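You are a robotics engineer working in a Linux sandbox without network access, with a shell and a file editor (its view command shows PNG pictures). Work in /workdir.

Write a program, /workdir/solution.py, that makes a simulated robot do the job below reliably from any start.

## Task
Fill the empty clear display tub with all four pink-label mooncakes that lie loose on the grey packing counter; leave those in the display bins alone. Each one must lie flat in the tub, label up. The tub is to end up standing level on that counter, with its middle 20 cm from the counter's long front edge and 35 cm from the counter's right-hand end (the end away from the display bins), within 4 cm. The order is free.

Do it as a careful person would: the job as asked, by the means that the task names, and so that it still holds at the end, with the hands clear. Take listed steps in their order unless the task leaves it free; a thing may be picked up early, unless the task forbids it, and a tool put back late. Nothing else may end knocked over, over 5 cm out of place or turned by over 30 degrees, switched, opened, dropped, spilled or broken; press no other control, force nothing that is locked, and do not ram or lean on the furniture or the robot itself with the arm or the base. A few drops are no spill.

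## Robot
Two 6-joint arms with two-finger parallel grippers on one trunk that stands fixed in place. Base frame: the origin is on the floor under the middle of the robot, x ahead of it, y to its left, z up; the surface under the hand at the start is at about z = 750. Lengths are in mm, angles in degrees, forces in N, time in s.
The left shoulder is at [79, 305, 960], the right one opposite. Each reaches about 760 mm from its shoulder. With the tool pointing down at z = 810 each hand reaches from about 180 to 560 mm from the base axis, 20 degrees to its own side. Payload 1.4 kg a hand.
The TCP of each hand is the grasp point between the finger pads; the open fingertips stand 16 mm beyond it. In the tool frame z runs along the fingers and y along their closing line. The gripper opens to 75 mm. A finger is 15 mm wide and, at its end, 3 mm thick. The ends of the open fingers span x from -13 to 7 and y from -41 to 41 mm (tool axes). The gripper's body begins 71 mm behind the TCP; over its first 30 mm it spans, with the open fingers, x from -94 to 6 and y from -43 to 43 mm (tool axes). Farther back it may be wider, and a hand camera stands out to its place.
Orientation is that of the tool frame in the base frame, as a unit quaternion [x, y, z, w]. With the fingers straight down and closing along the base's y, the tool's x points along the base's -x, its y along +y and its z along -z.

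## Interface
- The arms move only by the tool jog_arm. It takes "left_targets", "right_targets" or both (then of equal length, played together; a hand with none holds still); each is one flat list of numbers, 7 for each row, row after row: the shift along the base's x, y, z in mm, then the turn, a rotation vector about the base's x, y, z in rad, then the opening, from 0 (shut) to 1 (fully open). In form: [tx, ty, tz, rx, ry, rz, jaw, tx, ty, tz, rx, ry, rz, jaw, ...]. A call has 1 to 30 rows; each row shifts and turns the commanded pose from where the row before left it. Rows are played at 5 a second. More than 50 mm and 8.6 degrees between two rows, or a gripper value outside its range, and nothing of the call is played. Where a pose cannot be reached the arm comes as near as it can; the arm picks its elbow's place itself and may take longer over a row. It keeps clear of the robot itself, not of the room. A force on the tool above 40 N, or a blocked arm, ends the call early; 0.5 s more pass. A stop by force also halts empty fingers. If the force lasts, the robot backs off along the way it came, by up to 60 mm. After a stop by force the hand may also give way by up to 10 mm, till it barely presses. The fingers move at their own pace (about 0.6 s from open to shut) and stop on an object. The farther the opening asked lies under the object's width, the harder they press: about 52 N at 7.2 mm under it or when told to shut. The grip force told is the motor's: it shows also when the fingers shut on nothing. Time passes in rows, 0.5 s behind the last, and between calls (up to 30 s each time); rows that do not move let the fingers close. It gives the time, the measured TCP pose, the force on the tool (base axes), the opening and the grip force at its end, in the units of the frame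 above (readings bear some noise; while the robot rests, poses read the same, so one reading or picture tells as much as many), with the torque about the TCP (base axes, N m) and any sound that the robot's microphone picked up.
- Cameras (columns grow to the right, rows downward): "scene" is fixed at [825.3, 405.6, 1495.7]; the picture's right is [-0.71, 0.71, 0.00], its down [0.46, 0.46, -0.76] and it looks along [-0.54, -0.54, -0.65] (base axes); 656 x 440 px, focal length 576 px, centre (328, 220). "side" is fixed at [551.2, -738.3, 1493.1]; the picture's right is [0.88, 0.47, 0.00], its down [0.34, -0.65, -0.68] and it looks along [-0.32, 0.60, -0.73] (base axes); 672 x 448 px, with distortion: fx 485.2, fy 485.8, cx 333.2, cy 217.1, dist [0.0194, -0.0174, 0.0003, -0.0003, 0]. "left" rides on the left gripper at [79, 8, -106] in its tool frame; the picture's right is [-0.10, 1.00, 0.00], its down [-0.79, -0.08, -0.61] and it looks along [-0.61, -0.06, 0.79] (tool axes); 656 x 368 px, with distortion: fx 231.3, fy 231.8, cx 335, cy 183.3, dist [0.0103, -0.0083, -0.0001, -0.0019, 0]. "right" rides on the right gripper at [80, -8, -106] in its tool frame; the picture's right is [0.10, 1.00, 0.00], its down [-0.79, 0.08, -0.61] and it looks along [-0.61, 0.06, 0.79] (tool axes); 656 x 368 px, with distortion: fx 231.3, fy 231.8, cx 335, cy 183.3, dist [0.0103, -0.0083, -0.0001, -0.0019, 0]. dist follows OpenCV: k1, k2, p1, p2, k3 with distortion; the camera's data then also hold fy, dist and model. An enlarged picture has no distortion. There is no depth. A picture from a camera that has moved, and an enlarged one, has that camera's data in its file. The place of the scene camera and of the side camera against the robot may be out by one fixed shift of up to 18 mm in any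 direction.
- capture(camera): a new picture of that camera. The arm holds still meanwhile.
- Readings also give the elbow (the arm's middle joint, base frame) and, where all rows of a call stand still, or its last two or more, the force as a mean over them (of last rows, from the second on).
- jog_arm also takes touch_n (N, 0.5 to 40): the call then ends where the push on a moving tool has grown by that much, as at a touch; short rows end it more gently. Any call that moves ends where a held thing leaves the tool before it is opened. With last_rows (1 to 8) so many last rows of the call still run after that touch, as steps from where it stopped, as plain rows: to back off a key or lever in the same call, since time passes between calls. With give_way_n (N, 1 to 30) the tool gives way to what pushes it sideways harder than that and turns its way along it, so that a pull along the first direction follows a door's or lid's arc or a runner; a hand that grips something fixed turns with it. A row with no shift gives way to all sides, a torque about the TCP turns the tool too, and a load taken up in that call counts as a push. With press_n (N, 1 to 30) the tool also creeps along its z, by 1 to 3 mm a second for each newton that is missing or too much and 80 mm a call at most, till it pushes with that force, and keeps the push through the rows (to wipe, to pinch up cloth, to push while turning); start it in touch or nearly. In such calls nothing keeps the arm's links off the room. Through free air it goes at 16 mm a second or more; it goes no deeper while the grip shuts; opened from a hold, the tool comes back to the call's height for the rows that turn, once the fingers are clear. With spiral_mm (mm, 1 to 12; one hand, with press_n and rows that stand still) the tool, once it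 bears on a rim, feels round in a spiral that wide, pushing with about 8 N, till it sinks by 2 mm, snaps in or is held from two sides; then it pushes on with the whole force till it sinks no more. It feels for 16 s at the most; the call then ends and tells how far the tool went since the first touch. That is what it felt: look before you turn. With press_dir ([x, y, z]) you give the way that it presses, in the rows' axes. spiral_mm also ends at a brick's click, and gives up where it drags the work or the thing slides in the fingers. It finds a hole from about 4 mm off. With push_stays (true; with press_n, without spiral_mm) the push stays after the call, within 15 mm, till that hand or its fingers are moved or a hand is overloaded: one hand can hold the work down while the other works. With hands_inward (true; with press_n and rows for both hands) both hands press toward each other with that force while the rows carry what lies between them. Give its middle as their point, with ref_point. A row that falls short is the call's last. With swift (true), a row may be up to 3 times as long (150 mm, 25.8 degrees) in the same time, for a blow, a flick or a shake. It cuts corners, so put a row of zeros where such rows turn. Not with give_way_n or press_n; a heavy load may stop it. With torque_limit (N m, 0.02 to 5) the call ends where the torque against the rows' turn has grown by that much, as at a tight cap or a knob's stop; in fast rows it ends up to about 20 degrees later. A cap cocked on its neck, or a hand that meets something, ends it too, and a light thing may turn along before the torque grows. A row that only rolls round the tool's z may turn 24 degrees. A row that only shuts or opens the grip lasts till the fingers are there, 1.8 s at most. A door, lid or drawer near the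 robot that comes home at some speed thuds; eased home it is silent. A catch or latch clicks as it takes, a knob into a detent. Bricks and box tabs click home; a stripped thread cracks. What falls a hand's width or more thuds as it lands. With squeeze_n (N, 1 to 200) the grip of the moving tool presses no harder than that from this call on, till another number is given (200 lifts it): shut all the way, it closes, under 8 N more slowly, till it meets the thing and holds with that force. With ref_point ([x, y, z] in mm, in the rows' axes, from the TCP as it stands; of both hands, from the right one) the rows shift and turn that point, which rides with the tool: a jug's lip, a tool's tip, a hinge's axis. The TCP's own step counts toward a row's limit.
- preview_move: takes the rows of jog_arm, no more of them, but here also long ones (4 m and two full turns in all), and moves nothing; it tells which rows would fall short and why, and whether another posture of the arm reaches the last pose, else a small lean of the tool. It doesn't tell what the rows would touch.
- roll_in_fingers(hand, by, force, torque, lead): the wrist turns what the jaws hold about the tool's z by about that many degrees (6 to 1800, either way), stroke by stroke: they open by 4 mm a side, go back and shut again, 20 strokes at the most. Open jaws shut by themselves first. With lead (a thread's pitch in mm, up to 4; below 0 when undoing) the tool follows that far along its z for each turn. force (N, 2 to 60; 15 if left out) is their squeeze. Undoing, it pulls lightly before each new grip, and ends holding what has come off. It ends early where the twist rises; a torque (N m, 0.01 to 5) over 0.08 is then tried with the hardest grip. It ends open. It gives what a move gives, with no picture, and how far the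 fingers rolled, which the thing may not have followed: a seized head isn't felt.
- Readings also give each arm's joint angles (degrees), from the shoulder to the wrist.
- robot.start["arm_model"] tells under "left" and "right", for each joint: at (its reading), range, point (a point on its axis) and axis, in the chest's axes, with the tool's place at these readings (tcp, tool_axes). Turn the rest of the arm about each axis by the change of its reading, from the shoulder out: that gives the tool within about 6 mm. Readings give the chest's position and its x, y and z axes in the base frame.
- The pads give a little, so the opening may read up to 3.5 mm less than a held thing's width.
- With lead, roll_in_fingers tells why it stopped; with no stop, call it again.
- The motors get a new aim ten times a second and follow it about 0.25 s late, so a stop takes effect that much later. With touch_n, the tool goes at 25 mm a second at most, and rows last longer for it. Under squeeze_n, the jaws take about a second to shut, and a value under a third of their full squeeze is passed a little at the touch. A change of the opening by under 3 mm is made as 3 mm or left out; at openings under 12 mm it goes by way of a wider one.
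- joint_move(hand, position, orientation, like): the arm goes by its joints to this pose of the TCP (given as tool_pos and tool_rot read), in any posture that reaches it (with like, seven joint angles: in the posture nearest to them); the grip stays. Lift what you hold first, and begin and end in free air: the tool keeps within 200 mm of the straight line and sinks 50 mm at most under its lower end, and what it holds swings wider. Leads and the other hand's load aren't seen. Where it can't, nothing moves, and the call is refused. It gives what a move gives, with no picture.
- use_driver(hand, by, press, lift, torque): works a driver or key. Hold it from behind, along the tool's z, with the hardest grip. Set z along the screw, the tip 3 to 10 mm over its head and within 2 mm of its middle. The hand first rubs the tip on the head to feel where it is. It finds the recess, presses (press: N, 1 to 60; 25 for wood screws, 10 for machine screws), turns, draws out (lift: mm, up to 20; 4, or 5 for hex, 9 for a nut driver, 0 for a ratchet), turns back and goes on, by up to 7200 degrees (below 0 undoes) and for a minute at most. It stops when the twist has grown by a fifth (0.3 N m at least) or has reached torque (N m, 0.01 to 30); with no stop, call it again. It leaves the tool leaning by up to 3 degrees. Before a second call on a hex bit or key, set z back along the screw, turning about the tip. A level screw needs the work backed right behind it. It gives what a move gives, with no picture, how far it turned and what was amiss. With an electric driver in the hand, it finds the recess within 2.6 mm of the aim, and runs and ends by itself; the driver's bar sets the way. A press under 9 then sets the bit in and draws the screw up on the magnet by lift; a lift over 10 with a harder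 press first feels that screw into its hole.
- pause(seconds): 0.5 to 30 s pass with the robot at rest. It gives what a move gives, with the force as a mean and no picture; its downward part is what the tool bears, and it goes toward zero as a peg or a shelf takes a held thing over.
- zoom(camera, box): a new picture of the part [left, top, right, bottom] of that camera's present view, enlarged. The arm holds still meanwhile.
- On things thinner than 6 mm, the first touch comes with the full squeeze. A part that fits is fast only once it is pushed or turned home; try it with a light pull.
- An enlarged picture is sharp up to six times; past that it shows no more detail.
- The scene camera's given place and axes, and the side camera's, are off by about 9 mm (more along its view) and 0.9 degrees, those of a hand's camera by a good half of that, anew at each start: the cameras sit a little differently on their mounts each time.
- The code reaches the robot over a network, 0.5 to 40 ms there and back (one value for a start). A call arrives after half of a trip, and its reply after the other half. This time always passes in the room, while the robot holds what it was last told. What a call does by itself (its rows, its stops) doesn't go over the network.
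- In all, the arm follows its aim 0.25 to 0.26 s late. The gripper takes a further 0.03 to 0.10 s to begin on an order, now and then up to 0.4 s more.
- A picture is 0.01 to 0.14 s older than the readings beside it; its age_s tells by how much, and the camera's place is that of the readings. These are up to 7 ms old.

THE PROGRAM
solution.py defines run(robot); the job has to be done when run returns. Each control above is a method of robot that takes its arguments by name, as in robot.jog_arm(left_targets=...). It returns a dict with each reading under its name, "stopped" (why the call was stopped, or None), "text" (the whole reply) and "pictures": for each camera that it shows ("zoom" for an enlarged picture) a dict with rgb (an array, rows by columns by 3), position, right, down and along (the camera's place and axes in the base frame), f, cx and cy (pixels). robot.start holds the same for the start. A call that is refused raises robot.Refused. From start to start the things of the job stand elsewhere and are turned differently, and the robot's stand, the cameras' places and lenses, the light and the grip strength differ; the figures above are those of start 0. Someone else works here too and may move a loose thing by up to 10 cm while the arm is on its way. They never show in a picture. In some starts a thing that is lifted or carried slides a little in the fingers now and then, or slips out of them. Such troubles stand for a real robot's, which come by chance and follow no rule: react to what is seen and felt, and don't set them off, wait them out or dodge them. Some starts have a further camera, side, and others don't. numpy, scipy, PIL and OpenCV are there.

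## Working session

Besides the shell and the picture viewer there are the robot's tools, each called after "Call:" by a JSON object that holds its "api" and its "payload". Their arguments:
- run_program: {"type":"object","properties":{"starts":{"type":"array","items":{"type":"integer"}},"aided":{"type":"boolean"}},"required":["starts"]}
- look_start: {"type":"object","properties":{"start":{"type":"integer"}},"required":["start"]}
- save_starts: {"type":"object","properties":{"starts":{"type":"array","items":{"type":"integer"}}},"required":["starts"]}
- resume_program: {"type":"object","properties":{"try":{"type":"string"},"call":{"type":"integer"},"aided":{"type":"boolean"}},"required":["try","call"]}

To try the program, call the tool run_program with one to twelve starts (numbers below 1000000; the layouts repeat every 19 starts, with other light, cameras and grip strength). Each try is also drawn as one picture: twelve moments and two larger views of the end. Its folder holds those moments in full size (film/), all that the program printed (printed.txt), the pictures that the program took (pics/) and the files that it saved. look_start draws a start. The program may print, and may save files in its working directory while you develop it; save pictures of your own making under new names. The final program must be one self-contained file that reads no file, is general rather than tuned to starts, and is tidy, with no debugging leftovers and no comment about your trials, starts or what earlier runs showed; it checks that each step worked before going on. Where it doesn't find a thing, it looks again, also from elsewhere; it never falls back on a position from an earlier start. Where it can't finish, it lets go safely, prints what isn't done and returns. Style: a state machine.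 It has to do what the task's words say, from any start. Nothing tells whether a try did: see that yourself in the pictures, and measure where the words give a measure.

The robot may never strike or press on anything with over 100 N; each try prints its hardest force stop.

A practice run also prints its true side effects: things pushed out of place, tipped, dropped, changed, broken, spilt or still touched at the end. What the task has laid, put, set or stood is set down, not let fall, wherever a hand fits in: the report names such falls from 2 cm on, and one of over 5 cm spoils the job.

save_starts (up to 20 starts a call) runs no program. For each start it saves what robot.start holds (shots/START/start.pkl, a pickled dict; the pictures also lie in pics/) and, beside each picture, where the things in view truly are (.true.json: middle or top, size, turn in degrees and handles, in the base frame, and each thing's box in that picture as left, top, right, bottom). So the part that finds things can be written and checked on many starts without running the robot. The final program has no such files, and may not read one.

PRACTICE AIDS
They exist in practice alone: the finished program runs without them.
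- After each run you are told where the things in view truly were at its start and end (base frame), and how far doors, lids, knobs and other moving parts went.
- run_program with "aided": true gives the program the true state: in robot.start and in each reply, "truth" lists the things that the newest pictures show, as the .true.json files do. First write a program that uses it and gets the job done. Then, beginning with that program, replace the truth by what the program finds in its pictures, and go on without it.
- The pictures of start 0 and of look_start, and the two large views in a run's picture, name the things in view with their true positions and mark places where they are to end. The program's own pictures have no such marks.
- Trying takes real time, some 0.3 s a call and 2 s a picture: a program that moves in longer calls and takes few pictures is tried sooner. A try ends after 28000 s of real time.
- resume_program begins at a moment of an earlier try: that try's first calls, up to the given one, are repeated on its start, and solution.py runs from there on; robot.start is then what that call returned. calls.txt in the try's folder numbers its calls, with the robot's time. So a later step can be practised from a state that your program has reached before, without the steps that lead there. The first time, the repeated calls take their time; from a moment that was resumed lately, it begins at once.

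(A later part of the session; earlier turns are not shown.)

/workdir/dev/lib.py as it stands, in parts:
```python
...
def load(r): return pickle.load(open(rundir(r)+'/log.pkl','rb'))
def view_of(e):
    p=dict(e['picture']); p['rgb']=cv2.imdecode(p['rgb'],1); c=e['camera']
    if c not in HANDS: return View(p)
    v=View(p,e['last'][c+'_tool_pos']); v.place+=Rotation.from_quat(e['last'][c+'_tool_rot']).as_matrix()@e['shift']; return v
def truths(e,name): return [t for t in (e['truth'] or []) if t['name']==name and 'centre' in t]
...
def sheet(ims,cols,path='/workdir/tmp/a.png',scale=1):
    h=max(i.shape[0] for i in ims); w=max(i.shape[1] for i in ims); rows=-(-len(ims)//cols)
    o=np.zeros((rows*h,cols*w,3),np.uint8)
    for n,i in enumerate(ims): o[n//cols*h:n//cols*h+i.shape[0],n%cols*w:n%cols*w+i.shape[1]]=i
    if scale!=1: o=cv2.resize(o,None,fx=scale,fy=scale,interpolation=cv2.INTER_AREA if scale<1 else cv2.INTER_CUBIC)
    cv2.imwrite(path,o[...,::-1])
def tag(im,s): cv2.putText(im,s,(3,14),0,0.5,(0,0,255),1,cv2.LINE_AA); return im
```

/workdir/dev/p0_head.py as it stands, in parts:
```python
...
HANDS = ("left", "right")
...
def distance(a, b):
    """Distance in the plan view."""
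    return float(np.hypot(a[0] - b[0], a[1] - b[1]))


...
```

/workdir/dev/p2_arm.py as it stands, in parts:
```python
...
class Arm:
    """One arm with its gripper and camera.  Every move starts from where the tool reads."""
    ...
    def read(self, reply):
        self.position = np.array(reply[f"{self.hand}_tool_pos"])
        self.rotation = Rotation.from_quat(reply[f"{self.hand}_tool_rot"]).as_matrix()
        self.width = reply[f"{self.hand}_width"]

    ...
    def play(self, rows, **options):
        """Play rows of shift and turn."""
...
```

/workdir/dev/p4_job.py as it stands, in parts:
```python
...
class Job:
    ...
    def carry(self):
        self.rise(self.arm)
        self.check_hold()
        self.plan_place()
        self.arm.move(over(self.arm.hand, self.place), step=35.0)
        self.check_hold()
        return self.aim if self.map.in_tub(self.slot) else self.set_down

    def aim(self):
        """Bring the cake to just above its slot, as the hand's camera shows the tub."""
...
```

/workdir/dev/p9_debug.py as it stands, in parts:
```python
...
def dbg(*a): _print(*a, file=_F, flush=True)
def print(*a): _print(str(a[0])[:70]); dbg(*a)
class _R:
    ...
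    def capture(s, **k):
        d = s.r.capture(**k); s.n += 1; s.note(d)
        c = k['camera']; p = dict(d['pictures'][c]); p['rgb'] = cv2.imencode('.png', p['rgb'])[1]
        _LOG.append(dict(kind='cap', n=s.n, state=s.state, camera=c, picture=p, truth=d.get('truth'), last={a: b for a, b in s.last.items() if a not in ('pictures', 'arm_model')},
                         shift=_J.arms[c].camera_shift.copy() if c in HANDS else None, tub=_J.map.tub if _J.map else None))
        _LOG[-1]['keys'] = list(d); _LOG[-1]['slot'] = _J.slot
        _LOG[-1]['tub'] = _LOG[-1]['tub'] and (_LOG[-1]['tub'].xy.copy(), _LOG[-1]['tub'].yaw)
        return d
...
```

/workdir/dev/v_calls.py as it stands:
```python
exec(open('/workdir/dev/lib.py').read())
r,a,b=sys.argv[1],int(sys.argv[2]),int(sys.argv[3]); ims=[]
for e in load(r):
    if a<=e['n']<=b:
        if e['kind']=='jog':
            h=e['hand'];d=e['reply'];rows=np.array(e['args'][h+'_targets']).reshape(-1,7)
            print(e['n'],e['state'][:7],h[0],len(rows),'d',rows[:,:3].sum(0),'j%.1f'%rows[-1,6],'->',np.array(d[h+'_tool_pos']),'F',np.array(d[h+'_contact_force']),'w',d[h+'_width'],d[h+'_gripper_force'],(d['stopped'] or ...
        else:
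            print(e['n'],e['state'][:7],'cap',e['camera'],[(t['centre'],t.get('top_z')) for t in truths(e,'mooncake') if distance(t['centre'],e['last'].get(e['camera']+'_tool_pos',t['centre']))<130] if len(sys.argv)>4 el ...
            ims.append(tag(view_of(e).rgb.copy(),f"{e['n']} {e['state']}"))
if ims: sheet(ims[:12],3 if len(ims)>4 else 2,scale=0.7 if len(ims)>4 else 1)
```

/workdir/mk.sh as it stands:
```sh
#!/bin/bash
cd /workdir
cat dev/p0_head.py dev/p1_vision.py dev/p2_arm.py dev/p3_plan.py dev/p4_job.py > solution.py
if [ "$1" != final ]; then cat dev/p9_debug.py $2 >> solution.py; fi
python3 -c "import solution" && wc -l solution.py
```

```bash
cd /workdir && python3 - <<'EOF'
exec(open('/workdir/dev/lib.py').read())
L=load('13:9')
E=[e for e in L if e['kind']=='cap' and e.get('truth')]
for e in E[-4:]:
    print(e['n'],e['camera'],e['state'])
    for t in e['truth']: print('   ',t)
EOF
```

```text
215 scene survey
    {'name': 'mooncake', 'centre': [481.0, -189.0, 766.0], 'corners': [[532.0, -192.0, 769.0], [501.0, -143.0, 768.0], [431.0, -186.0, 765.0], [461.0, -235.0, 769.0]], 'top_z': 778.0}
    {'name': 'clear display tub', 'top': [431.0, -246.0, 754.0], 'size': [300.0, 254.0], 'yaw': 89.0}
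    {'name': 'mooncake', 'centre': [382.0, -179.0, 766.0], 'corners': [[431.0, -185.0, 768.0], [371.0, -130.0, 768.0], [332.0, -173.0, 767.0], [394.0, -227.0, 768.0]], 'top_z': 778.0}
    {'name': 'mooncake', 'centre': [385.0, -304.0, 766.0], 'corners': [[435.0, -308.0, 765.0], [406.0, -259.0, 769.0], [336.0, -300.0, 766.0], [363.0, -348.0, 768.0]], 'top_z': 778.0}
    {'name': 'mooncake', 'centre': [464.0, -305.0, 770.0], 'corners': [[507.0, -330.0, 767.0], [502.0, -273.0, 765.0], [422.0, -279.0, 775.0], [429.0, -336.0, 775.0]], 'top_z': 785.0}
    {'name': 'clear display tub', 'centre': [431.0, -246.0, 787.0], 'size': [310.0, 265.0, 75.0], 'yaw': 89.0, 'tilt': 0, 'foot_top_z': [750.0, 825.0]}
    {'name': 'packing counter', 'top': [630.0, 185.0, 750.0], 'size': [1550.0, 760.0], 'yaw': -90.0}
    {'name': 'shop scale tare button', 'centre': [577.0, 515.0, 814.0], 'handles': [[576.0, 515.0, 816.0]], 'moves': 'slides', 'axis': [0.51, 0.0, -0.86], 'now': -0.0, 'shut_open': [0.0, 2.0]}
216 side survey
    {'name': 'mooncake', 'centre': [481.0, -189.0, 766.0], 'corners': [[532.0, -192.0, 769.0], [501.0, -143.0, 768.0], [431.0, -186.0, 765.0], [461.0, -235.0, 769.0]], 'top_z': 778.0}
    {'name': 'clear display tub', 'top': [431.0, -246.0, 754.0], 'size': [300.0, 254.0], 'yaw': 89.0}
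    {'name': 'mooncake', 'centre': [382.0, -179.0, 766.0], 'corners': [[431.0, -185.0, 768.0], [371.0, -130.0, 768.0], [332.0, -173.0, 767.0], [394.0, -227.0, 768.0]], 'top_z': 778.0}
    {'name': 'mooncake', 'centre': [385.0, -304.0, 766.0], 'corners': [[435.0, -308.0, 765.0], [406.0, -259.0, 769.0], [336.0, -300.0, 766.0], [363.0, -348.0, 768.0]], 'top_z': 778.0}
    {'name': 'mooncake', 'centre': [464.0, -305.0, 770.0], 'corners': [[507.0, -330.0, 767.0], [502.0, -273.0, 765.0], [422.0, -279.0, 775.0], [429.0, -336.0, 775.0]], 'top_z': 785.0}
    {'name': 'clear display tub', 'centre': [431.0, -246.0, 787.0], 'size': [310.0, 265.0, 75.0], 'yaw': 89.0, 'tilt': 0, 'foot_top_z': [750.0, 825.0]}
    {'name': 'packing counter', 'top': [630.0, 185.0, 750.0], 'size': [1550.0, 760.0], 'yaw': -90.0}
    {'name': 'shop scale tare button', 'centre': [577.0, 515.0, 814.0], 'handles': [[576.0, 515.0, 816.0]], 'moves': 'slides', 'axis': [0.51, 0.0, -0.86], 'now': -0.0, 'shut_open': [0.0, 2.0]}
218 right survey
    {'name': 'mooncake', 'centre': [481.0, -189.0, 766.0], 'corners': [[532.0, -192.0, 769.0], [501.0, -143.0, 768.0], [431.0, -186.0, 765.0], [461.0, -235.0, 769.0]], 'top_z': 778.0}
    {'name': 'clear display tub', 'top': [431.0, -246.0, 754.0], 'size': [300.0, 254.0], 'yaw': 89.0}
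    {'name': 'mooncake', 'centre': [382.0, -179.0, 766.0], 'corners': [[431.0, -185.0, 768.0], [371.0, -130.0, 768.0], [332.0, -173.0, 767.0], [394.0, -227.0, 768.0]], 'top_z': 778.0}
    {'name': 'mooncake', 'centre': [385.0, -304.0, 766.0], 'corners': [[435.0, -308.0, 765.0], [406.0, -259.0, 769.0], [336.0, -300.0, 766.0], [363.0, -348.0, 768.0]], 'top_z': 778.0}
    {'name': 'mooncake', 'centre': [464.0, -305.0, 770.0], 'corners': [[507.0, -330.0, 767.0], [502.0, -273.0, 765.0], [422.0, -279.0, 775.0], [429.0, -336.0, 775.0]], 'top_z': 785.0}
    {'name': 'clear display tub', 'centre': [431.0, -246.0, 787.0], 'size': [310.0, 265.0, 75.0], 'yaw': 89.0, 'tilt': 0, 'foot_top_z': [750.0, 825.0]}
    {'name': 'packing counter', 'top': [630.0, 185.0, 750.0], 'size': [1550.0, 760.0], 'yaw': -90.0}
    {'name': 'shop scale tare button', 'centre': [577.0, 515.0, 814.0], 'handles': [[576.0, 515.0, 816.0]], 'moves': 'slides', 'axis': [0.51, 0.0, -0.86], 'now': -0.0, 'shut_open': [0.0, 2.0]}
220 right measure
    {'name': 'mooncake', 'centre': [481.0, -189.0, 766.0], 'corners': [[532.0, -192.0, 769.0], [501.0, -143.0, 768.0], [431.0, -186.0, 765.0], [461.0, -235.0, 769.0]], 'top_z': 778.0}
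    {'name': 'clear display tub', 'top': [431.0, -246.0, 754.0], 'size': [300.0, 254.0], 'yaw': 89.0}
    {'name': 'mooncake', 'centre': [382.0, -179.0, 766.0], 'corners': [[431.0, -185.0, 768.0], [371.0, -130.0, 768.0], [332.0, -173.0, 767.0], [394.0, -227.0, 768.0]], 'top_z': 778.0}
    {'name': 'mooncake', 'centre': [385.0, -304.0, 766.0], 'corners': [[435.0, -308.0, 765.0], [406.0, -259.0, 769.0], [336.0, -300.0, 766.0], [363.0, -348.0, 768.0]], 'top_z': 778.0}
    {'name': 'mooncake', 'centre': [464.0, -305.0, 770.0], 'corners': [[507.0, -330.0, 767.0], [502.0, -273.0, 765.0], [422.0, -279.0, 775.0], [429.0, -336.0, 775.0]], 'top_z': 785.0}
    {'name': 'clear display tub', 'centre': [431.0, -246.0, 787.0], 'size': [310.0, 265.0, 75.0], 'yaw': 89.0, 'tilt': 0, 'foot_top_z': [750.0, 825.0]}
    {'name': 'packing counter', 'top': [630.0, 185.0, 750.0], 'size': [1550.0, 760.0], 'yaw': -90.0}
    {'name': 'shop scale tare button', 'centre': [577.0, 515.0, 814.0], 'handles': [[576.0, 515.0, 816.0]], 'moves': 'slides', 'axis': [0.51, 0.0, -0.86], 'now': -0.0, 'shut_open': [0.0, 2.0]}
```

```bash
cd /workdir && cat > dev/s_aim.py <<'EOF'
exec(open('/workdir/dev/lib.py').read())
num=lambda s: np.array([float(x) for x in re.findall(r'-?\d+\.?\d*',s)])
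rows=[]
for d in sorted(glob.glob('/workdir/runs/*/dbg.txt')):
    r=int(d.split('/')[-2][:3])
    if r<int(sys.argv[1]): continue
    T=open(d).read().split('\n'); carry=aim=None; hand=''
    for i,l in enumerate(T):
        if '] choose ' in l and len(l.split())>3: hand=l.split()[3]
        if '] carry slot' in l: carry=num(l.split('slot')[1]); aim=None
        if '] aim slot' in l: aim=num(l.split('slot')[1])
        if '] set_down' in l and aim is not None:
            sd=num(l.split('set_down')[1])
            if '] survey' not in T[i+1] or 'None' in T[i+1]: continue
            s=num(T[i+1].split('survey')[1]); tub_t=s[3:5]
            cs=[]
            for m in T[i+2:i+6]:
                if 'err' in m: 
                    n=num(m); cs.append(n[:2]-n[-2:])
            want=carry[:2]-carry[5:7]
            got=min((c-tub_t for c in cs),key=lambda c:np.linalg.norm(c-want))
            corr=aim[:2]-carry[:2]; e=got-want
            rows.append((carry[3],np.linalg.norm(e),np.linalg.norm(e-corr),np.linalg.norm(e-corr/2)))
            print(d.split('/')[-2],hand,'yaw %.0f tilt %.0f'%tuple(carry[2:4]),'corr',corr,'err',e,'%.0f'%np.linalg.norm(e),' without %.0f'%np.linalg.norm(e-corr),'dz',sd[-1])
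R=np.array(rows)
for a,b in((0,12),(13,27),(28,60)):
    k=(R[:,0]>=a)&(R[:,0]<=b); print(a,b,k.sum(),R[k,1:].mean(0),R[k,1:].max(0))
EOF
python3 dev/s_aim.py 10
```

```text
013_start11 left yaw -36 tilt 5 corr [-0.5 -1.3] err [3.5 0.4] 4  without 4 dz 1.4
013_start11 right yaw 36 tilt 5 corr [-3.2 15.3] err [2.5 1.4] 3  without 15 dz 1.1
013_start11 left yaw -30 tilt 30 corr [11.6 -8.7] err [13.5 -4.4] 14  without 5 dz 13.0
013_start11 left yaw 30 tilt 30 corr [17.3  3.2] err [22.5  6.6] 23  without 6 dz 6.2
013_start12 right yaw -18 tilt 25 corr [-1.   0.1] err [ 5.3 -0.3] 5  without 6 dz 0.7
013_start12 left yaw -72 tilt 35 corr [-11.3  -7.6] err [-1.2  0.6] 1  without 13 dz 9.9
013_start12 left yaw -36 tilt 15 corr [ -7.3 -10.6] err [4.7 1.5] 5  without 17 dz 11.5
013_start12 right yaw 30 tilt 0 corr [-0.8  1.3] err [-23.8 -11.6] 26  without 26 dz -1.6
013_start13 left yaw -24 tilt 5 corr [-4.   6.9] err [ 5.8 -5.7] 8  without 16 dz -0.3
013_start13 left yaw 12 tilt 20 corr [-1.7  5.5] err [-0.9 -3.9] 4  without 9 dz -3.7
013_start13 left yaw -30 tilt 35 corr [-17.7   7.8] err [-18.8   1.6] 19  without 6 dz -5.6
013_start13 right yaw 36 tilt 0 corr [-2.5 -0.2] err [3.8 2.1] 4  without 7 dz 1.3
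013_start2 right yaw 42 tilt 0 corr [-1.3  1.2] err [1.6 1.7] 2  without 3 dz -2.2
013_start2 left yaw 6 tilt 20 corr [ 0.3 -2.2] err [-1.6 -0.7] 2  without 2 dz 1.6
013_start2 left yaw -30 tilt 5 corr [-0.4 -1.1] err [ 2.2 -1.2] 3  without 3 dz -0.3
013_start2 left yaw -36 tilt 40 corr [-3.5 -9.3] err [-4.4 -4.9] 7  without 4 dz 6.4
013_start5 left yaw -36 tilt 45 corr [14.9  1.3] err [23.3  8. ] 25  without 11 dz 13.7
013_start5 left yaw -72 tilt 30 corr [-6.2 -9.8] err [ 0.1 -2.9] 3  without 9 dz 8.3
013_start5 right yaw 60 tilt 0 corr [-2.3  1.8] err [ 1.9 -0.2] 2  without 5 dz -0.3
013_start5 left yaw -42 tilt 10 corr [ -7.  -12.2] err [4.3 1.3] 4  without 18 dz 5.6
013_start9 left yaw -42 tilt 10 corr [-0.4 14.6] err [-2.1  3.1] 4  without 12 dz 0.1
013_start9 right yaw 30 tilt 30 corr [-4.2 -6.3] err [ 1.2 -2.8] 3  without 6 dz -4.0
013_start9 right yaw 30 tilt 0 corr [-2.3  2.6] err [4.5 2.3] 5  without 7 dz -0.9
013_start9 left yaw -42 tilt 45 corr [-18.2  17.4] err [-12.3   6.4] 14  without 12 dz 10.4
0 12 11 [ 5.9 10.4  7.7] [26.5 26.4 26.4]
13 27 4 [4.  8.8 6.3] [ 5.3 17.  10.8]
28 60 9 [12.1  8.2  7.8] [24.6 13.  17.5]
```

```bash
cd /workdir && grep -v follow runs/013_start12/dbg.txt | tail -42 | head -32; grep -c . runs/01[01]*/dbg.txt; grep -m3 -A3 "carry slot" runs/011_start7/dbg.txt
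```

```text
[92 119s] survey tub [ 379.5 -187.8] 91.7 true [ 376. -188.  787.] counter [ 233.4 -660. ] -0.4
      [ 422.  -411.3] y1 b750.9 l1.04 m0.3 err[ 1.  -2.3]
      [ 430.9 -247.7] y-21 b751.1 l1.39 m0.4 err[-0.1  1.3]
      [ 428.6 -122.2] y102 b751.0 l1.17 m0.4 err[7.6 1.8]
      [489.7  34.2] y-90 b750.7 l0.96 m0.4 err[6.7 0.2]
[93 122s] choose left [489.7  34.2] -> [ 329.8 -127.3]
[95 126s] inspect [489.5  19.5] y-85 b750.6 l1.21 m0.5 err[  6.5 -14.5] pick -91/25 clutter 0 nearest 239
[101 134s] reach [479.4  28.3] y-85 b757.7 l1.10 m0.3 err[-3.6 -5.7] pick -91/20
[106 141s] grip off [ 0.4 -0.7  1.9] z 777.9 w 54.2
[109 147s] carry slot [ 329.8 -127.3] -36/15 w 54.0 tub [ 379.5 -187.8] 91.7
[113 150s] aim slot [ 322.5 -137.9] -36/15 w 54.0 tub [ 376.2 -195. ] 95.5
[121 159s] set_down z 784.5 off [ 0.8  1.5 11.5]
[128 170s] survey tub [ 379.3 -187.3] 91.7 true [ 376. -188.  787.] counter [ 233.4 -660. ] -0.4
      [ 421.7 -410.8] y0 b750.5 l1.04 m0.4 err[ 0.7 -1.8]
      [ 336.8 -123.2] y-33 b751.1 l1.20 m0.5 err[5.8 2.8]
      [ 428.3 -121.4] y101 b751.1 l1.17 m0.3 err[7.3 2.6]
      [ 430.6 -247.1] y-21 b751.1 l1.40 m0.4 err[-0.4  1.9]
[128 170s] choose right [ 421.7 -410.8] -> [ 333.1 -250.7]
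[130 174s] inspect [ 422.3 -411.8] y4 b750.1 l1.09 m0.3 err[ 1.3 -2.8] pick -86/0 clutter 0 nearest 207
[136 182s] reach [ 418.1 -407.4] y3 b752.8 l1.09 m0.2 err[-2.9  1.6] pick -87/0
[143 189s] grip off [ 0.8 -0.8  1.1] z 772.4 w 63.5
[147 200s] carry slot [ 333.1 -250.7] 30/0 w 63.5 tub [ 379.3 -187.3] 91.7
[151 202s] aim slot [ 332.3 -249.4] 30/0 w 63.5 tub [ 374.5 -183.4] 95.2
[166 217s] set_down z 771.4 off [ 1.2  1.5 -1.6]
[173 226s] survey tub [ 379.1 -188. ] 91.6 true [ 376. -188.  787.] counter [ 233.4 -660. ] -0.4
      [ 308.4 -262.3] y114 b752.0 l1.22 m0.4 err[2.4 0.7]
      [ 336.8 -124.1] y-33 b751.2 l1.23 m0.4 err[5.8 1.9]
      [ 428.  -122.2] y102 b751.3 l1.19 m0.3 err[7.  1.8]
      [ 430.5 -247.8] y-21 b751.1 l1.39 m0.4 err[-0.5  1.2]
[173 226s] choose 
[173 226s] measure shift [  56.7 -123.4] tub [ 379.1 -188. ] 91.6 true [ 376. -188.  787.] counter [ 233.4 -660. ] -0.4 w 75.1
[182 242s] take_tub shift [  56.7 -123.4] tub [ 371.5 -189.1] 94.8 true [ 376. -188.  787.] counter [ 233.4 -660. ] -0.4 w 4.0
runs/011_start10/dbg.txt:57
runs/011_start2/dbg.txt:99
runs/011_start5/dbg.txt:158
runs/011_start7/dbg.txt:53
runs/011_start8/dbg.txt:63
runs/011_start9/dbg.txt:117
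[26 41s] carry slot [531.7  24.9] -70/25 w 55.0 tub [476.5 -30.7] 7.4
[27 41s] aim slot [531.9  23.1] -70/25 w 55.0 tub [477.9 -33.7] 8.7
[36 54s] set_down [526.5  20.9] y-73 b754.5 l1.06 m0.4 err[-6.5 -1.1] off slot [-5.5 -2.2]
[37 59s] choose right [ 461.8 -255.8] -> [423.8 -90.5]
--
[54 86s] carry slot [423.8 -90.5] 62/5 w 55.0 tub [477.9 -33.7] 8.7
[55 86s] aim slot [420.1 -85.3] 62/5 w 55.0 tub [476.5 -30.9] 6.2
[64 98s] set_down [417.8 -83.7] y62 b754.5 l1.12 m0.3 err[-2.2  3.3] off slot [-2.3  1.6]
[65 102s] choose left [497.4 235.3] -> [409.7  10.1]
--
[85 132s] carry slot [409.7  10.1] -48/10 w 55.0 tub [476.5 -30.9] 6.2
[86 132s] aim slot [408.9   8.7] -48/10 w 55.0 tub [477.7 -28.9] 9.1
[95 145s] set_down [406.5   6.9] y134 b755.7 l1.23 m0.8 err[-5.5 -0.1] off slot [-2.4 -1.8]
[95 145s] choose left [674.3 323.5] -> [546.6 -66.4]
```

```bash
cd /workdir && cat > dev/v_caps.py <<'EOF'
exec(open('/workdir/dev/lib.py').read())
L=load(sys.argv[1]); a,b=int(sys.argv[2]),int(sys.argv[3]); cams=sys.argv[4].split(',') if len(sys.argv)>4 else HANDS
ims=[]
for e in L:
    if e['kind']=='cap' and a<=e['n']<=b and e['camera'] in cams:
        ims.append(tag(view_of(e).rgb.copy(),f"{e['n']} {e['state']}"))
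    if e['kind']=='cap' and a<=e['n']<=b:
        print(e['n'],e['camera'],e['state'],[t['centre'] for t in truths(e,'mooncake')])
sheet(ims[:9],2 if len(ims)<=4 else 3,scale=1 if len(ims)<=4 else 0.8)
EOF
python3 dev/v_caps.py 13:12 133 173; python3 dev/v_calls.py 13:12 150 170
```

```text
136 right reach [[431.0, -249.0, 766.0], [331.0, -126.0, 766.0], [421.0, -409.0, 762.0], [421.0, -124.0, 766.0]]
142 right grip [[431.0, -249.0, 766.0], [331.0, -126.0, 766.0], [421.0, -409.0, 761.0], [421.0, -124.0, 766.0]]
148 side aim [[431.0, -249.0, 766.0], [331.0, -126.0, 766.0], [333.0, -255.0, 893.0], [421.0, -124.0, 766.0]]
149 right aim [[431.0, -249.0, 766.0], [331.0, -126.0, 766.0], [333.0, -255.0, 893.0], [421.0, -124.0, 766.0]]
151 side aim [[431.0, -249.0, 766.0], [331.0, -126.0, 766.0], [334.0, -249.0, 845.0], [421.0, -124.0, 766.0]]
170 scene survey [[431.0, -249.0, 766.0], [331.0, -126.0, 766.0], [306.0, -263.0, 766.0], [421.0, -124.0, 766.0]]
171 side survey [[431.0, -249.0, 766.0], [331.0, -126.0, 766.0], [306.0, -263.0, 766.0], [421.0, -124.0, 766.0]]
173 right survey [[431.0, -249.0, 766.0], [331.0, -126.0, 766.0], [306.0, -263.0, 766.0], [421.0, -124.0, 766.0]]
150 aim r 4 d [ -1.1   3.9 -52.7] j0.0 -> [ 329.6 -248.4  858.8] F [-0.6 -0.6  2.1] w 63.5 3.2   
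151 aim cap side 
152 set_dow r 1 d [ 0.7 -4.7 -0.6] j0.0 -> [ 330.2 -251.7  858.9] F [-0.1  0.8  1.7] w 63.5 3.8   
153 set_dow r 3 d [ -1.1   2.3 -25.1] j0.0 -> [ 328.9 -251.5  832.7] F [0.6 0.  1.8] w 63.5 3.1   
154 set_dow r 3 d [  0.6   0.3 -24.9] j0.0 -> [ 328.9 -252.   807.9] F [-0.5  0.4  1.4] w 63.4 3.4   
155 set_dow r 3 d [  0.2   2.4 -21. ] j0.0 -> [ 329.9 -250.9  787.1] F [-0.3 -0.9  1.3] w 63.5 3.3   
156 set_dow r 2 d [ 0.   0.  -3.2] j0.0 -> [ 330.1 -250.3  784.2] F [-0.5  0.1  0.6] w 63.5 3.2   
157 set_dow r 2 d [ 0.   0.  -3.2] j0.0 -> [ 330.8 -250.3  780.9] F [0.2 0.2 1.4] w 63.5 3.3   
158 set_dow r 2 d [ 0.   0.  -3.2] j0.0 -> [ 331.2 -250.4  778.6] F [-0.8 -0.4  2.7] w 63.5 3.1   
159 set_dow r 2 d [ 0.   0.  -3.2] j0.0 -> [ 331.4 -250.1  776.7] F [-0.3 -0.1  3.3] w 63.5 3.8   
160 set_dow r 2 d [ 0.   0.  -3.2] j0.0 -> [ 331.4 -249.9  775.4] F [0.3 0.7 5.3] w 63.5 2.7   
161 set_dow r 2 d [ 0.   0.  -3.2] j0.0 -> [ 331.9 -249.9  773.3] F [-0.8  0.3  7. ] w 63.4 2.9   
162 set_dow r 2 d [ 0.   0.  -3.2] j0.0 -> [ 331.4 -250.4  771.4] F [-0.9 -0.5  7.3] w 63.4 2.6   
163 set_dow r 2 d [ 0.   0.  -3.2] j0.0 -> [ 332.5 -250.   770.6] F [-0.4 -0.2  8.7] w 63.4 2.7   
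164 set_dow r 2 d [ 0.   0.  -3.2] j0.0 -> [ 332.8 -251.   770.5] F [-0.9 -0.5 11.2] w 63.4 2.9   
165 set_dow r 1 d [0. 0. 5.] j0.0 -> [ 331.7 -250.3  771. ] F [0.7 0.4 6.9] w 63.4 2.3   
166 set_dow r 7 d [0. 0. 0.] j1.0 -> [ 330.9 -249.4  771.4] F [-1.   1.3  8.7] w 74.9 0.0   
167 survey r 7 d [ 5.2 -0.3 93.2] j1.0 -> [ 330.6 -250.1  848.3] F [ 2.4  0.2 -1.7] w 75.1 0.1   
168 survey r 3 d [-0.6 -0.7 56.7] j1.0 -> [ 329.7 -251.1  904.4] F [ 1.3  0.6 -1.6] w 75.1 0.0   
169 survey r 11 d [-130.6 -229.4   97.1] j1.0 -> [ 202.4 -480.1 1006.9] F [-1.3  2.4 -2.5] w 75.1 0.1   
170 survey cap scene 
```

View /workdir/tmp/a.png

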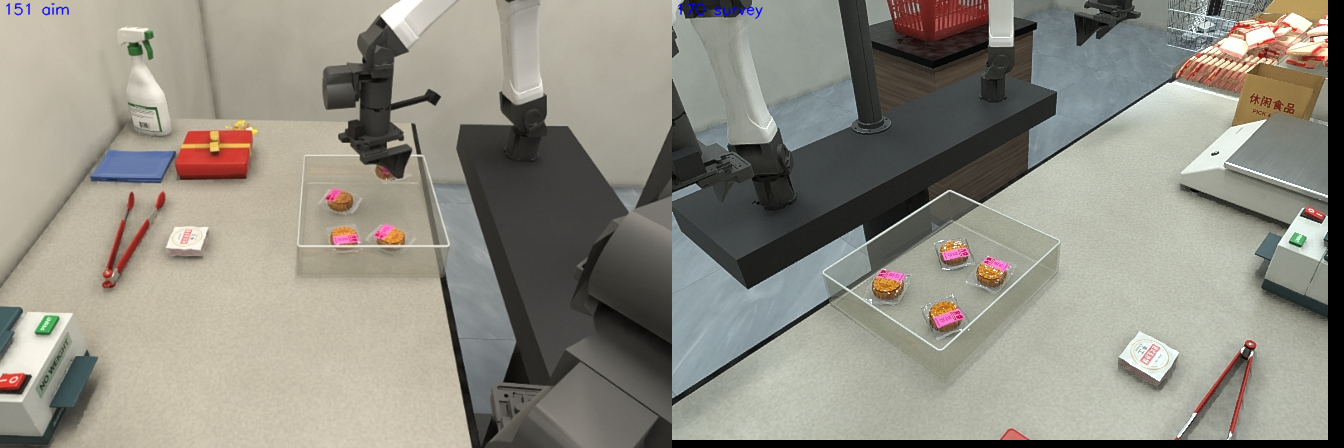

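```bash
cd /workdir && for f in runs/0{09,10,11,13}*/dbg.txt; do grep -h -E "\] (reach|grip) " $f | python3 -c "
import sys,re
a=None
for l in sys.stdin:
    if '] reach' in l:
        m=re.search(r' y(-?\d+).*pick (-?\d+)/(\d+)',l); a=m and (int(m[1]),int(m[2]),int(m[3]))
    elif a:
        k=abs((a[0]-a[1]+90)%180-90); w=float(l.split('w ')[-1].split()[0])
        if k>12 or w>57 or w<53: print('$f'.split('/')[1],l.split(']')[0],'askew',k,'tilt',a[2],'w',w)
"; done; cat dev/t_plan.py
```

```text
011_start10 [32 41s askew 82 tilt 45 w 60.8
011_start10 [121 156s askew 78 tilt 0 w 63.5
011_start2 [214 283s askew 4 tilt 50 w 52.4
011_start5 [229 352s askew 0 tilt 35 w 52.1
011_start5 [271 419s askew 3 tilt 35 w 52.1
011_start5 [329 513s askew 2 tilt 25 w 52.1
011_start8 [73 105s askew 1 tilt 25 w 51.8
011_start8 [137 186s askew 87 tilt 30 w 64.3
013_start12 [143 189s askew 90 tilt 0 w 63.5
013_start5 [113 175s askew 0 tilt 40 w 52.1
013_start9 [153 199s askew 48 tilt 50 w 64.5
import sys,pickle,json,time
import numpy as np
src=''.join(open(f'dev/{f}.py').read() for f in('p0_head','p1_vision','p2_arm','p3_plan')); exec(src)
np.set_printoptions(precision=0,suppress=True,linewidth=200)
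def layout(s):
    d=pickle.load(open(f'shots/{s}/start.pkl','rb'))
    th=[t for c in d['pictures'] for t in json.load(open(f'shots/{s}/pics/000_{c}.true.json'))['things']]
    T=[Frame(np.array(t['centre'][:2]),t['yaw']) for t in th if t['name']=='clear display tub' and 'centre' in t][0]
    top=[np.array(t['top'][:2])-[400,785] for t in th if t['name']=='packing counter'][0]
    K={tuple(t['centre']):t['yaw'] for t in th if t['name']=='mooncake'}
    return T,top,[Cake(np.array(k[:2]),y) for k,y in K.items()]
if __name__=='__main__':
  for s in map(int,sys.argv[1:]):
    T,top,cakes=layout(s)
    g=np.dstack(np.meshgrid(np.arange(310,671,10),np.arange(1015,1336,10))).reshape(-1,2)
    cl=top+g
    A=Surroundings(T,cakes,[],cl); o=f'{s:2d}'; t0=time.time()
    for it in range(7):
        loose=[c for c in A.cakes if not A.in_tub(c.xy)]
        if not loose: break
        m=choose_move(loose,A)
        if m is None: o+=' NONE'; break
        c,h,xy=m
        pk=pick_options(h,c,A); B=A.without(c)
        if xy is None:
            xy=min(relay_spots(B,Frame(top,0))[:12],key=lambda p:transfer(pk,place_options(h,p,B))[0]); o+=f' RELAY{xy}'
        pl=place_options(h,xy,B); cost,p=transfer(pk,pl)
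        cc=pl.costs.min(1)+tipping_cost(TILTS-p.tilt); q=pl.pose(cc.argmin())
        lp=look_pose(h,c.xy)
        sl=min(joint_slack(h,x.xyz[None],orientation([x.yaw],[x.tilt]))[0] for x in (lp,over(h,p),over(h,q)))
        o+=f' |{h[0]} t{p.tilt:.0f}>{q.tilt:.0f} m{abs(wrap(p.yaw-c.yaw,180)):.0f} c{cost:.0f} s{sl:.0f}'
        A=Surroundings(T,B.cakes+[Cake(xy,c.yaw+q.yaw-p.yaw,pl.base)],[],cl)
    print(o,f'{time.time()-t0:.1f}s')grep: runs/009*/dbg.txt: No such file or directory
grep: runs/010*/dbg.txt: No such file or directory
```

```bash
cd /workdir && grep -v follow runs/011_start10/dbg.txt | cut -c1-150 | head -50; grep -v follow runs/011_start8/dbg.txt | cut -c1-150 | sed -n 30,55p;  python3 dev/t_plan.py $(seq 0 18)
```

```text
[4 6s] prepare [array([-2.9, -2.4,  6.7]), array([-1.6,  1.8,  2.7])]
[11 16s] survey tub [339.3  15.3] 88.3 true [341.  15. 787.] counter [ 172.5 -749.6] -0.8
      [491.  235.3] y99 b750.9 l1.10 m0.5 err[1.  0.3]
      [611.  245.7] y-39 b750.9 l1.14 m0.4 err[ 3.  -2.3]
      [ 287.  -235.5] y63 b750.9 l1.01 m1.0 err[-4.  -1.5]
      [348.  372.2] y-64 b750.9 l0.93 m0.5 err[1.  3.2]
[11 16s] choose left [611.  245.7] -> [389.1  75.9]
[13 21s] inspect [606.3 245.1] y-35 b749.5 l1.02 m0.4 err[-1.7 -2.9] pick 66/45 clutter 223 nearest 75
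[19 30s] reach [610.8 247.5] y-39 b750.5 l0.82 m0.4 err[ 2.8 -0.5] pick 59/45
[32 41s] grip off [ 1.6 -0.9  1.8] z 768.8 w 60.8
[36 48s] carry slot [389.1  75.9] 38/40 w 60.8 tub [339.3  15.3] 88.3
[37 48s] aim slot [394.2  73.5] 38/40 w 60.8 tub [348.   10.2] 91.7
[47 61s] set_down [394.2  71.5] y-29 b754.2 l0.59 m3.1 err[ 2.2 -1.5] off slot [-0.  -2.1]
[47 61s] choose left [348.  372.2] -> [298.2  70.7]
[49 64s] inspect [344.7 367.4] y-58 b749.6 l1.08 m0.6 err[-2.3 -1.6] pick -59/0 clutter 83 nearest 128
[55 73s] reach [342.6 371.4] y-59 b750.5 l1.07 m0.4 err[-4.4  2.4] pick -59/0
[62 80s] grip off [ 4.4  0.9 -1.1] z 768.0 w 55.1
[65 87s] carry slot [298.2  70.7] -20/0 w 55.1 tub [348.   10.2] 91.7
[66 87s] aim slot [292.8  78.1] -20/0 w 55.1 tub [342.2  17.3] 91.4
[75 98s] set_down [289.9  74.7] y-19 b754.9 l1.12 m0.4 err[-5.1 -1.3] off slot [-2.8 -3.4]
[75 98s] choose left [491.  235.3] -> [391.7 -43.6]
[77 101s] inspect [486.8 234.2] y101 b750.0 l1.13 m0.4 err[-3.2 -0.8] pick -65/35 clutter 124 nearest 86
[84 110s] reach [485.5 238.5] y107 b752.4 l0.92 m0.5 err[-4.5  3.5] pick -65/35
[91 117s] grip off [ 3.2  2.8 -0.2] z 769.2 w 55.4
[94 123s] carry slot [391.7 -43.6] -38/35 w 55.4 tub [342.2  17.3] 91.4
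[95 123s] aim slot [378.6 -53.1] -38/35 w 55.4 tub [326.   5.] 94.4
[104 135s] set_down [374.  -55.4] y138 b757.0 l1.20 m0.6 err[-6.  -3.4] off slot [-4.6 -2.3]
[105 140s] choose right [ 287.  -235.5] -> [282.9 -60.5]
[107 142s] inspect [ 307.2 -225.3] y66 b750.1 l1.18 m0.4 err[16.2  8.7] pick -39/0 clutter 0 nearest 374
[113 150s] reach [ 293.1 -229.5] y62 b752.6 l1.11 m0.2 err[2.1 4.5] pick -40/0
[121 156s] grip off [ 1.3 -0.2  0.7] z 771.1 w 63.5
[124 163s] carry slot [282.9 -60.5] 7/0 w 63.2 tub [326.   5.] 94.4
[127 164s] aim slot [286.8 -27.7] 2/0 w 63.2 tub [335.1  34.1] 89.8
[139 179s] set_down [296.2 -23.6] y97 b755.6 l1.16 m0.5 err[ 3.2 26.4] off slot [9.4 4.1]
[139 179s] choose 
[139 179s] measure shift [  42.  -436.3] tub [335.1  34.1] 89.8 true [341.  15. 787.] counter [ 172.5 -749.6] -0.8 w 75.1
[148 194s] take_tub shift [  42.  -436.3] tub [346.3  28.4] 89.5 true [341.  15. 787.] counter [ 172.5 -749.6] -0.8 w 4.3
[154 210s] slide_tub shift [  42.  -436.3] tub [ 388.4 -407.9] 89.5 true [341.  15. 787.] counter [ 172.5 -749.6] -0.8 w 74.8
[156 212s] measure shift [-2.6 38.5] tub [ 377.4 -404.2] 90.2 true [ 384. -389.  787.] counter [ 179.4 -718.3] 0.8 w 74.8
[164 229s] take_tub shift [-2.6 38.5] tub [ 394.1 -401.3] 90.3 true [ 384. -389.  787.] counter [ 179.4 -718.3] 0.8 w 4.9
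[171 240s] slide_tub shift [-2.6 38.5] tub [ 391.5 -362.8] 90.3 true [ 384. -389.  787.] counter [ 179.4 -718.3] 0.8 w 75.1
[173 242s] measure shift [-0.9  2.5] tub [ 377.5 -367.1] 90.2 true [ 383. -354.  787.] counter [ 181.2 -717.2] 0.8 w 75.1
Done: the four cakes lie in the tub, and it stands at its place.
[173 242s] finish 
[88 123s] choose left [369.1 223.4] -> [392.4 -11. ]
[90 128s] inspect [360.9 220.7] y69 b749.5 l1.04 m0.4 err[-8.1  4.7] pick 65/10 clutter 0 nearest 285
[96 137s] reach [365.1 218.8] y67 b747.1 l1.06 m0.4 err[-3.9  2.8] pick 65/10
[103 144s] grip off [-2.3  0.9 -0.5] z 765.8 w 56.6
[107 155s] carry slot [392.4 -11. ] -51/10 w 53.4 tub [458.8 -52.7] 5.6
[108 155s] aim slot [396.8 -11.6] -51/10 w 53.4 tub [462.8 -53.9] 5.1
[117 166s] set_down [392.8  -9.3] y-52 b751.4 l1.09 m0.3 err[0.8 8.7] off slot [-4.   2.3]
[117 166s] choose left [661.9 261.7] -> [528.8 -96.3]
[119 170s] inspect [648.3 259. ] y111 b749.2 l1.10 m0.5 err[-10.7   4. ] pick 20/30 clutter 0 nearest 164
[125 176s] reach [658. 260.] y113 b746.4 l1.07 m0.4 err[-1.  5.] pick 20/30
[137 186s] grip off [1.1 0.2 2.4] z 766.9 w 64.3
[141 195s] carry slot [528.8 -96.3] -48/35 w 60.8 tub [462.8 -53.9] 5.1
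[142 195s] aim slot [524.6 -93.3] -48/35 w 60.8 tub [456.5 -54.5] 8.0
[154 209s] set_down [523.1 -90. ] y39 b749.5 l1.05 m0.4 err[4.1 8. ] off slot [-1.5  3.4]
[154 209s] choose 
[154 209s] measure shift [  28.7 -204. ] tub [456.5 -54.5] 8.0 true [459. -53. 787.] counter [ 285.2 -608.5] 0.0 w 74.6
[163 231s] take_tub shift [  28.7 -204. ] tub [456.6 -48.1] 8.9 true [459. -53. 787.] counter [ 285.2 -608.5] 0.0 w 4.2
[169 243s] slide_tub shift [  28.7 -204. ] tub [ 485.3 -252. ] 8.9 true [459. -53. 787.] counter [ 285.2 -608.5] 0.0 w 74.9
[171 246s] measure shift [-3.9 -0.6] tub [ 486.9 -246.9] 9.3 true [ 486. -249.  787.] counter [ 287.7 -600. ] 0.8 w 74.9
Done: the four cakes lie in the tub, and it stands at its place.
[172 248s] finish 
 0 |l t40>40 m0 c3 s14 |r t0>0 m0 c1 s20 |r t30>30 m0 c2 s14 |r t0>0 m90 c5 s18 2.2s
 1 |r t0>0 m0 c0 s19 |r t30>30 m0 c1 s18 |r t25>25 m0 c2 s15 |l t50>45 m0 c6 s36 2.3s
 2 |r t0>0 m0 c0 s17 |l t35>35 m0 c2 s21 |l t5>5 m0 c1 s20 |l t55>50 m12 c20 s30 2.3s
 3 |l t20>20 m0 c1 s19 |l t0>5 m0 c2 s20 |r t0>5 m0 c2 s19 |l t45>35 m6 c7 s21 2.3s
 4 |l t45>50 m0 c5 s18 |r t45>35 m0 c4 s13 |r t0>5 m0 c5 s20 |l t15>15 m90 c6 s21 2.3s
 5 |l t25>25 m0 c2 s13 |r t0>0 m6 c2 s20 |r t10>10 m90 c7 s22 |l t15>15 m90 c6 s19 2.2s
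 6 |r t30>30 m0 c2 s14 |l t30>30 m0 c2 s17 |r t0>0 m90 c6 s17 |l t50>50 m78 c24 s29 2.2s
 7 |l t25>30 m0 c2 s19 |r t5>5 m0 c1 s14 |l t10>10 m0 c1 s19 |l t45>40 m0 c5 s31 2.3s
 8 |r t5>5 m0 c0 s20 |l t10>10 m0 c2 s19 |l t30>30 m0 c2 s24 |l t40>40 m90 c11 s33 2.3s
 9 |l t25>25 m0 c2 s13 |l t5>10 m0 c1 s20 |r t0>0 m0 c0 s18 |l t55>40 m18 c26 s39 2.3s
10 |l t0>0 m0 c1 s20 |r t20>25 m0 c5 s20 |l t30>30 m6 c6 s20 |l t50>35 m78 c20 s13 2.3s
11 |l t5>5 m0 c1 s19 |r t10>10 m0 c1 s16 |l t35>30 m0 c5 s14 |l t25>25 m12 c11 s22 2.3s
12 |r t20>20 m0 c1 s18 |l t20>15 m0 c3 s23 |l t30>30 m0 c6 s20 |r t0>0 m90 c4 s16 2.3s
13 |l t15>15 m0 c2 s18 |l t0>5 m0 c2 s19 |l t35>35 m0 c2 s22 |r t0>0 m0 c3 s20 2.2s
14 |r t15>15 m0 c1 s20 |r t5>5 m0 c1 s19 |l t5>10 m0 c4 s19 |l t35>30 m0 c8 s29 2.3s
15 |l t20>20 m0 c3 s16 |r t35>30 m6 c3 s21 |r t15>15 m6 c4 s13 |r t0>0 m0 c3 s18 2.3s
16 |l t25>25 m0 c2 s15 |l t5>5 m0 c2 s16 |r t5>5 m6 c2 s20 |l t40>35 m90 c11 s38 2.3s
17 |r t0>0 m0 c0 s19 |l t20>20 m0 c2 s19 |l t0>5 m0 c2 s19 |l t45>35 m6 c7 s15 2.3s
18 |r t0>0 m0 c0 s19 |l t10>15 m0 c3 s20 |l t30>30 m6 c3 s20 |l t0>5 m0 c5 s18 2.3s
```

```bash
cd /workdir && sed -n 160,170p runs/013_start12/calls.txt | cut -c1-200; cat > dev/x_rise.py <<'EOF'


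def run(robot):
    arm = Arm(robot, 'right')
    p0 = arm.position.copy()
    ims = []
    for i in range(10):
        d = robot.capture(camera='right')
        t = [t for t in d['truth'] if t['name'] == 'mooncake']
        c = min(t, key=lambda t: distance(t['centre'], p0))
        dbg(i, arm.position, arm.width, c)
        arm.play([(0, 0, 4.0, 0, 0, 0)] * 2)
EOF
./mk.sh dev dev/x_rise.py
```

```text
160 210.6 s jog_arm
161 211.6 s jog_arm
162 212.5 s jog_arm
163 213.4 s jog_arm
164 214.4 s jog_arm
165 215.1 s jog_arm
166 217.3 s jog_arm
167 219.2 s jog_arm
168 220.4 s jog_arm
169 223.1 s jog_arm
170 223.1 s capture
1526 solution.py
```

Call:
{"api": "resume_program", "payload": {"try": "013_start12", "call": 166, "aided": true}}

```text
start 12: the program ran to its end; ended at 227 s after 20 calls; force stops 0; side effects: none; picture: runs/014_start12/film.png
truly, at the start (base frame, mm): mooncake middle [313.0, 162.0, 762.0], turned 58.0 degrees; clear display tub top [376.0, -188.0, 754.0], turned -88.0 degrees; mooncake middle [483.0, 34.0, 762.0], turned -88.0 degrees; mooncake middle [421.0, -409.0, 762.0], turned 0.0 degrees; mooncake middle [636.0, 181.0, 762.0], turned 161.0 degrees; clear display tub middle [376.0, -188.0, 787.0], turned -88.0 degrees; packing counter top [630.0, 135.0, 750.0], turned -90.0 degrees
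truly, at the end (base frame, mm): mooncake middle [431.0, -249.0, 766.0]; clear display tub top [376.0, -188.0, 754.0], turned -88.0 degrees; mooncake middle [331.0, -126.0, 766.0]; mooncake middle [291.0, -259.0, 766.0]; mooncake middle [421.0, -124.0, 766.0]; clear display tub middle [376.0, -188.0, 787.0], turned -88.0 degrees; packing counter top [630.0, 135.0, 750.0], turned -90.0 degrees; shop scale tare button middle [577.0, 465.0, 814.0], slid to -0.0 (shut 0.0, open 2.0); red-label pastry middle [720.0, -110.0, 762.0], turned -90.0 degrees; box lid middle [730.0, -420.0, 792.0], turned -86.0 degrees; gift box middle [730.0, -420.0, 771.0], turned -86.0 degrees
truly, parts that move: shop scale tare button slides from 0 (shut) to 2 (open) mm: -0 at the start, -0 to -0 on the way, -0 at the end; green print button slides from 0 (shut) to 3 (open) mm: -0 at the start, -0 to -0 on the way, -0 at the end; printer power switch turns from -10 (shut) to 10 (open) degrees: 10 at the start, 10 to 10 on the way, 10 at the end; printer cover turns from 0 (shut) to 105 (open) degrees: -0 at the start, -0 to -0 on the way, -0 at the end
```

```bash
cd /workdir && cat runs/014_start12/dbg.txt | cut -c1-260; python3 - <<'EOF'
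import glob,cv2,numpy as np
f=sorted(glob.glob('/workdir/runs/014_start12/pics/*right.png'))
print(f)
ims=[cv2.imread(x)[130:368,180:500] for x in f[-9:]]
ims=[cv2.resize(i,None,fx=1.5,fy=1.5,interpolation=cv2.INTER_CUBIC) for i in ims]
cv2.imwrite('/workdir/tmp/a.png',np.vstack([np.hstack(ims[i:i+3]) for i in (0,3,6)]))
EOF
```

```text
0 [ 330.9 -249.4  771.4] 74.9 {'name': 'mooncake', 'centre': [335.0, -250.0, 765.0], 'corners': [[378.0, -273.0, 762.0], [340.0, -201.0, 765.0], [290.0, -229.0, 765.0], [331.0, -299.0, 761.0]], 'top_z': 778.0}
1 [ 330.8 -248.5  772. ] 74.9 {'name': 'mooncake', 'centre': [335.0, -250.0, 765.0], 'corners': [[378.0, -272.0, 762.0], [340.0, -201.0, 765.0], [290.0, -228.0, 765.0], [331.0, -299.0, 761.0]], 'top_z': 778.0}
2 [ 329.9 -248.5  775. ] 75.1 {'name': 'mooncake', 'centre': [335.0, -250.0, 766.0], 'corners': [[378.0, -273.0, 763.0], [340.0, -201.0, 766.0], [290.0, -228.0, 767.0], [330.0, -299.0, 762.0]], 'top_z': 779.0}
3 [ 326.4 -249.3  780.4] 75.1 {'name': 'mooncake', 'centre': [331.0, -251.0, 768.0], 'corners': [[374.0, -274.0, 766.0], [336.0, -202.0, 767.0], [287.0, -228.0, 774.0], [326.0, -300.0, 767.0]], 'top_z': 783.0}
4 [ 324.1 -250.2  786.7] 75.1 {'name': 'mooncake', 'centre': [329.0, -251.0, 773.0], 'corners': [[371.0, -274.0, 765.0], [333.0, -202.0, 768.0], [286.0, -228.0, 783.0], [324.0, -300.0, 777.0]], 'top_z': 791.0}
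5 [ 324.3 -250.3  794.7] 75.1 {'name': 'mooncake', 'centre': [328.0, -251.0, 778.0], 'corners': [[368.0, -276.0, 764.0], [331.0, -203.0, 768.0], [288.0, -228.0, 795.0], [325.0, -300.0, 788.0]], 'top_z': 802.0}
6 [ 325.1 -250.   803.7] 75.1 {'name': 'mooncake', 'centre': [327.0, -252.0, 784.0], 'corners': [[363.0, -279.0, 763.0], [327.0, -206.0, 768.0], [293.0, -226.0, 808.0], [328.0, -299.0, 800.0]], 'top_z': 813.0}
7 [ 325.6 -250.   812.4] 75.1 {'name': 'mooncake', 'centre': [291.0, -259.0, 766.0], 'corners': [[331.0, -288.0, 765.0], [303.0, -211.0, 765.0], [250.0, -230.0, 768.0], [279.0, -307.0, 765.0]], 'top_z': 778.0}
8 [ 324.5 -250.6  818.9] 75.1 {'name': 'mooncake', 'centre': [291.0, -259.0, 766.0], 'corners': [[331.0, -287.0, 765.0], [303.0, -211.0, 765.0], [250.0, -230.0, 768.0], [279.0, -307.0, 765.0]], 'top_z': 778.0}
9 [ 324.6 -250.7  827.4] 75.1 {'name': 'mooncake', 'centre': [291.0, -259.0, 766.0], 'corners': [[331.0, -287.0, 765.0], [303.0, -211.0, 765.0], [250.0, -230.0, 768.0], [279.0, -307.0, 765.0]], 'top_z': 778.0}
['/workdir/runs/014_start12/pics/196_right.png', '/workdir/runs/014_start12/pics/198_right.png', '/workdir/runs/014_start12/pics/200_right.png', '/workdir/runs/014_start12/pics/202_right.png', '/workdir/runs/014_start12/pics/204_right.png', '/workdir/runs/014_start12/pics/207_right.png', '/workdir/runs/014_start12/pics/209_right.png', '/workdir/runs/014_start12/pics/211_right.png', '/workdir/runs/014_start12/pics/213_right.png', '/workdir/runs/014_start12/pics/215_right.png']
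```

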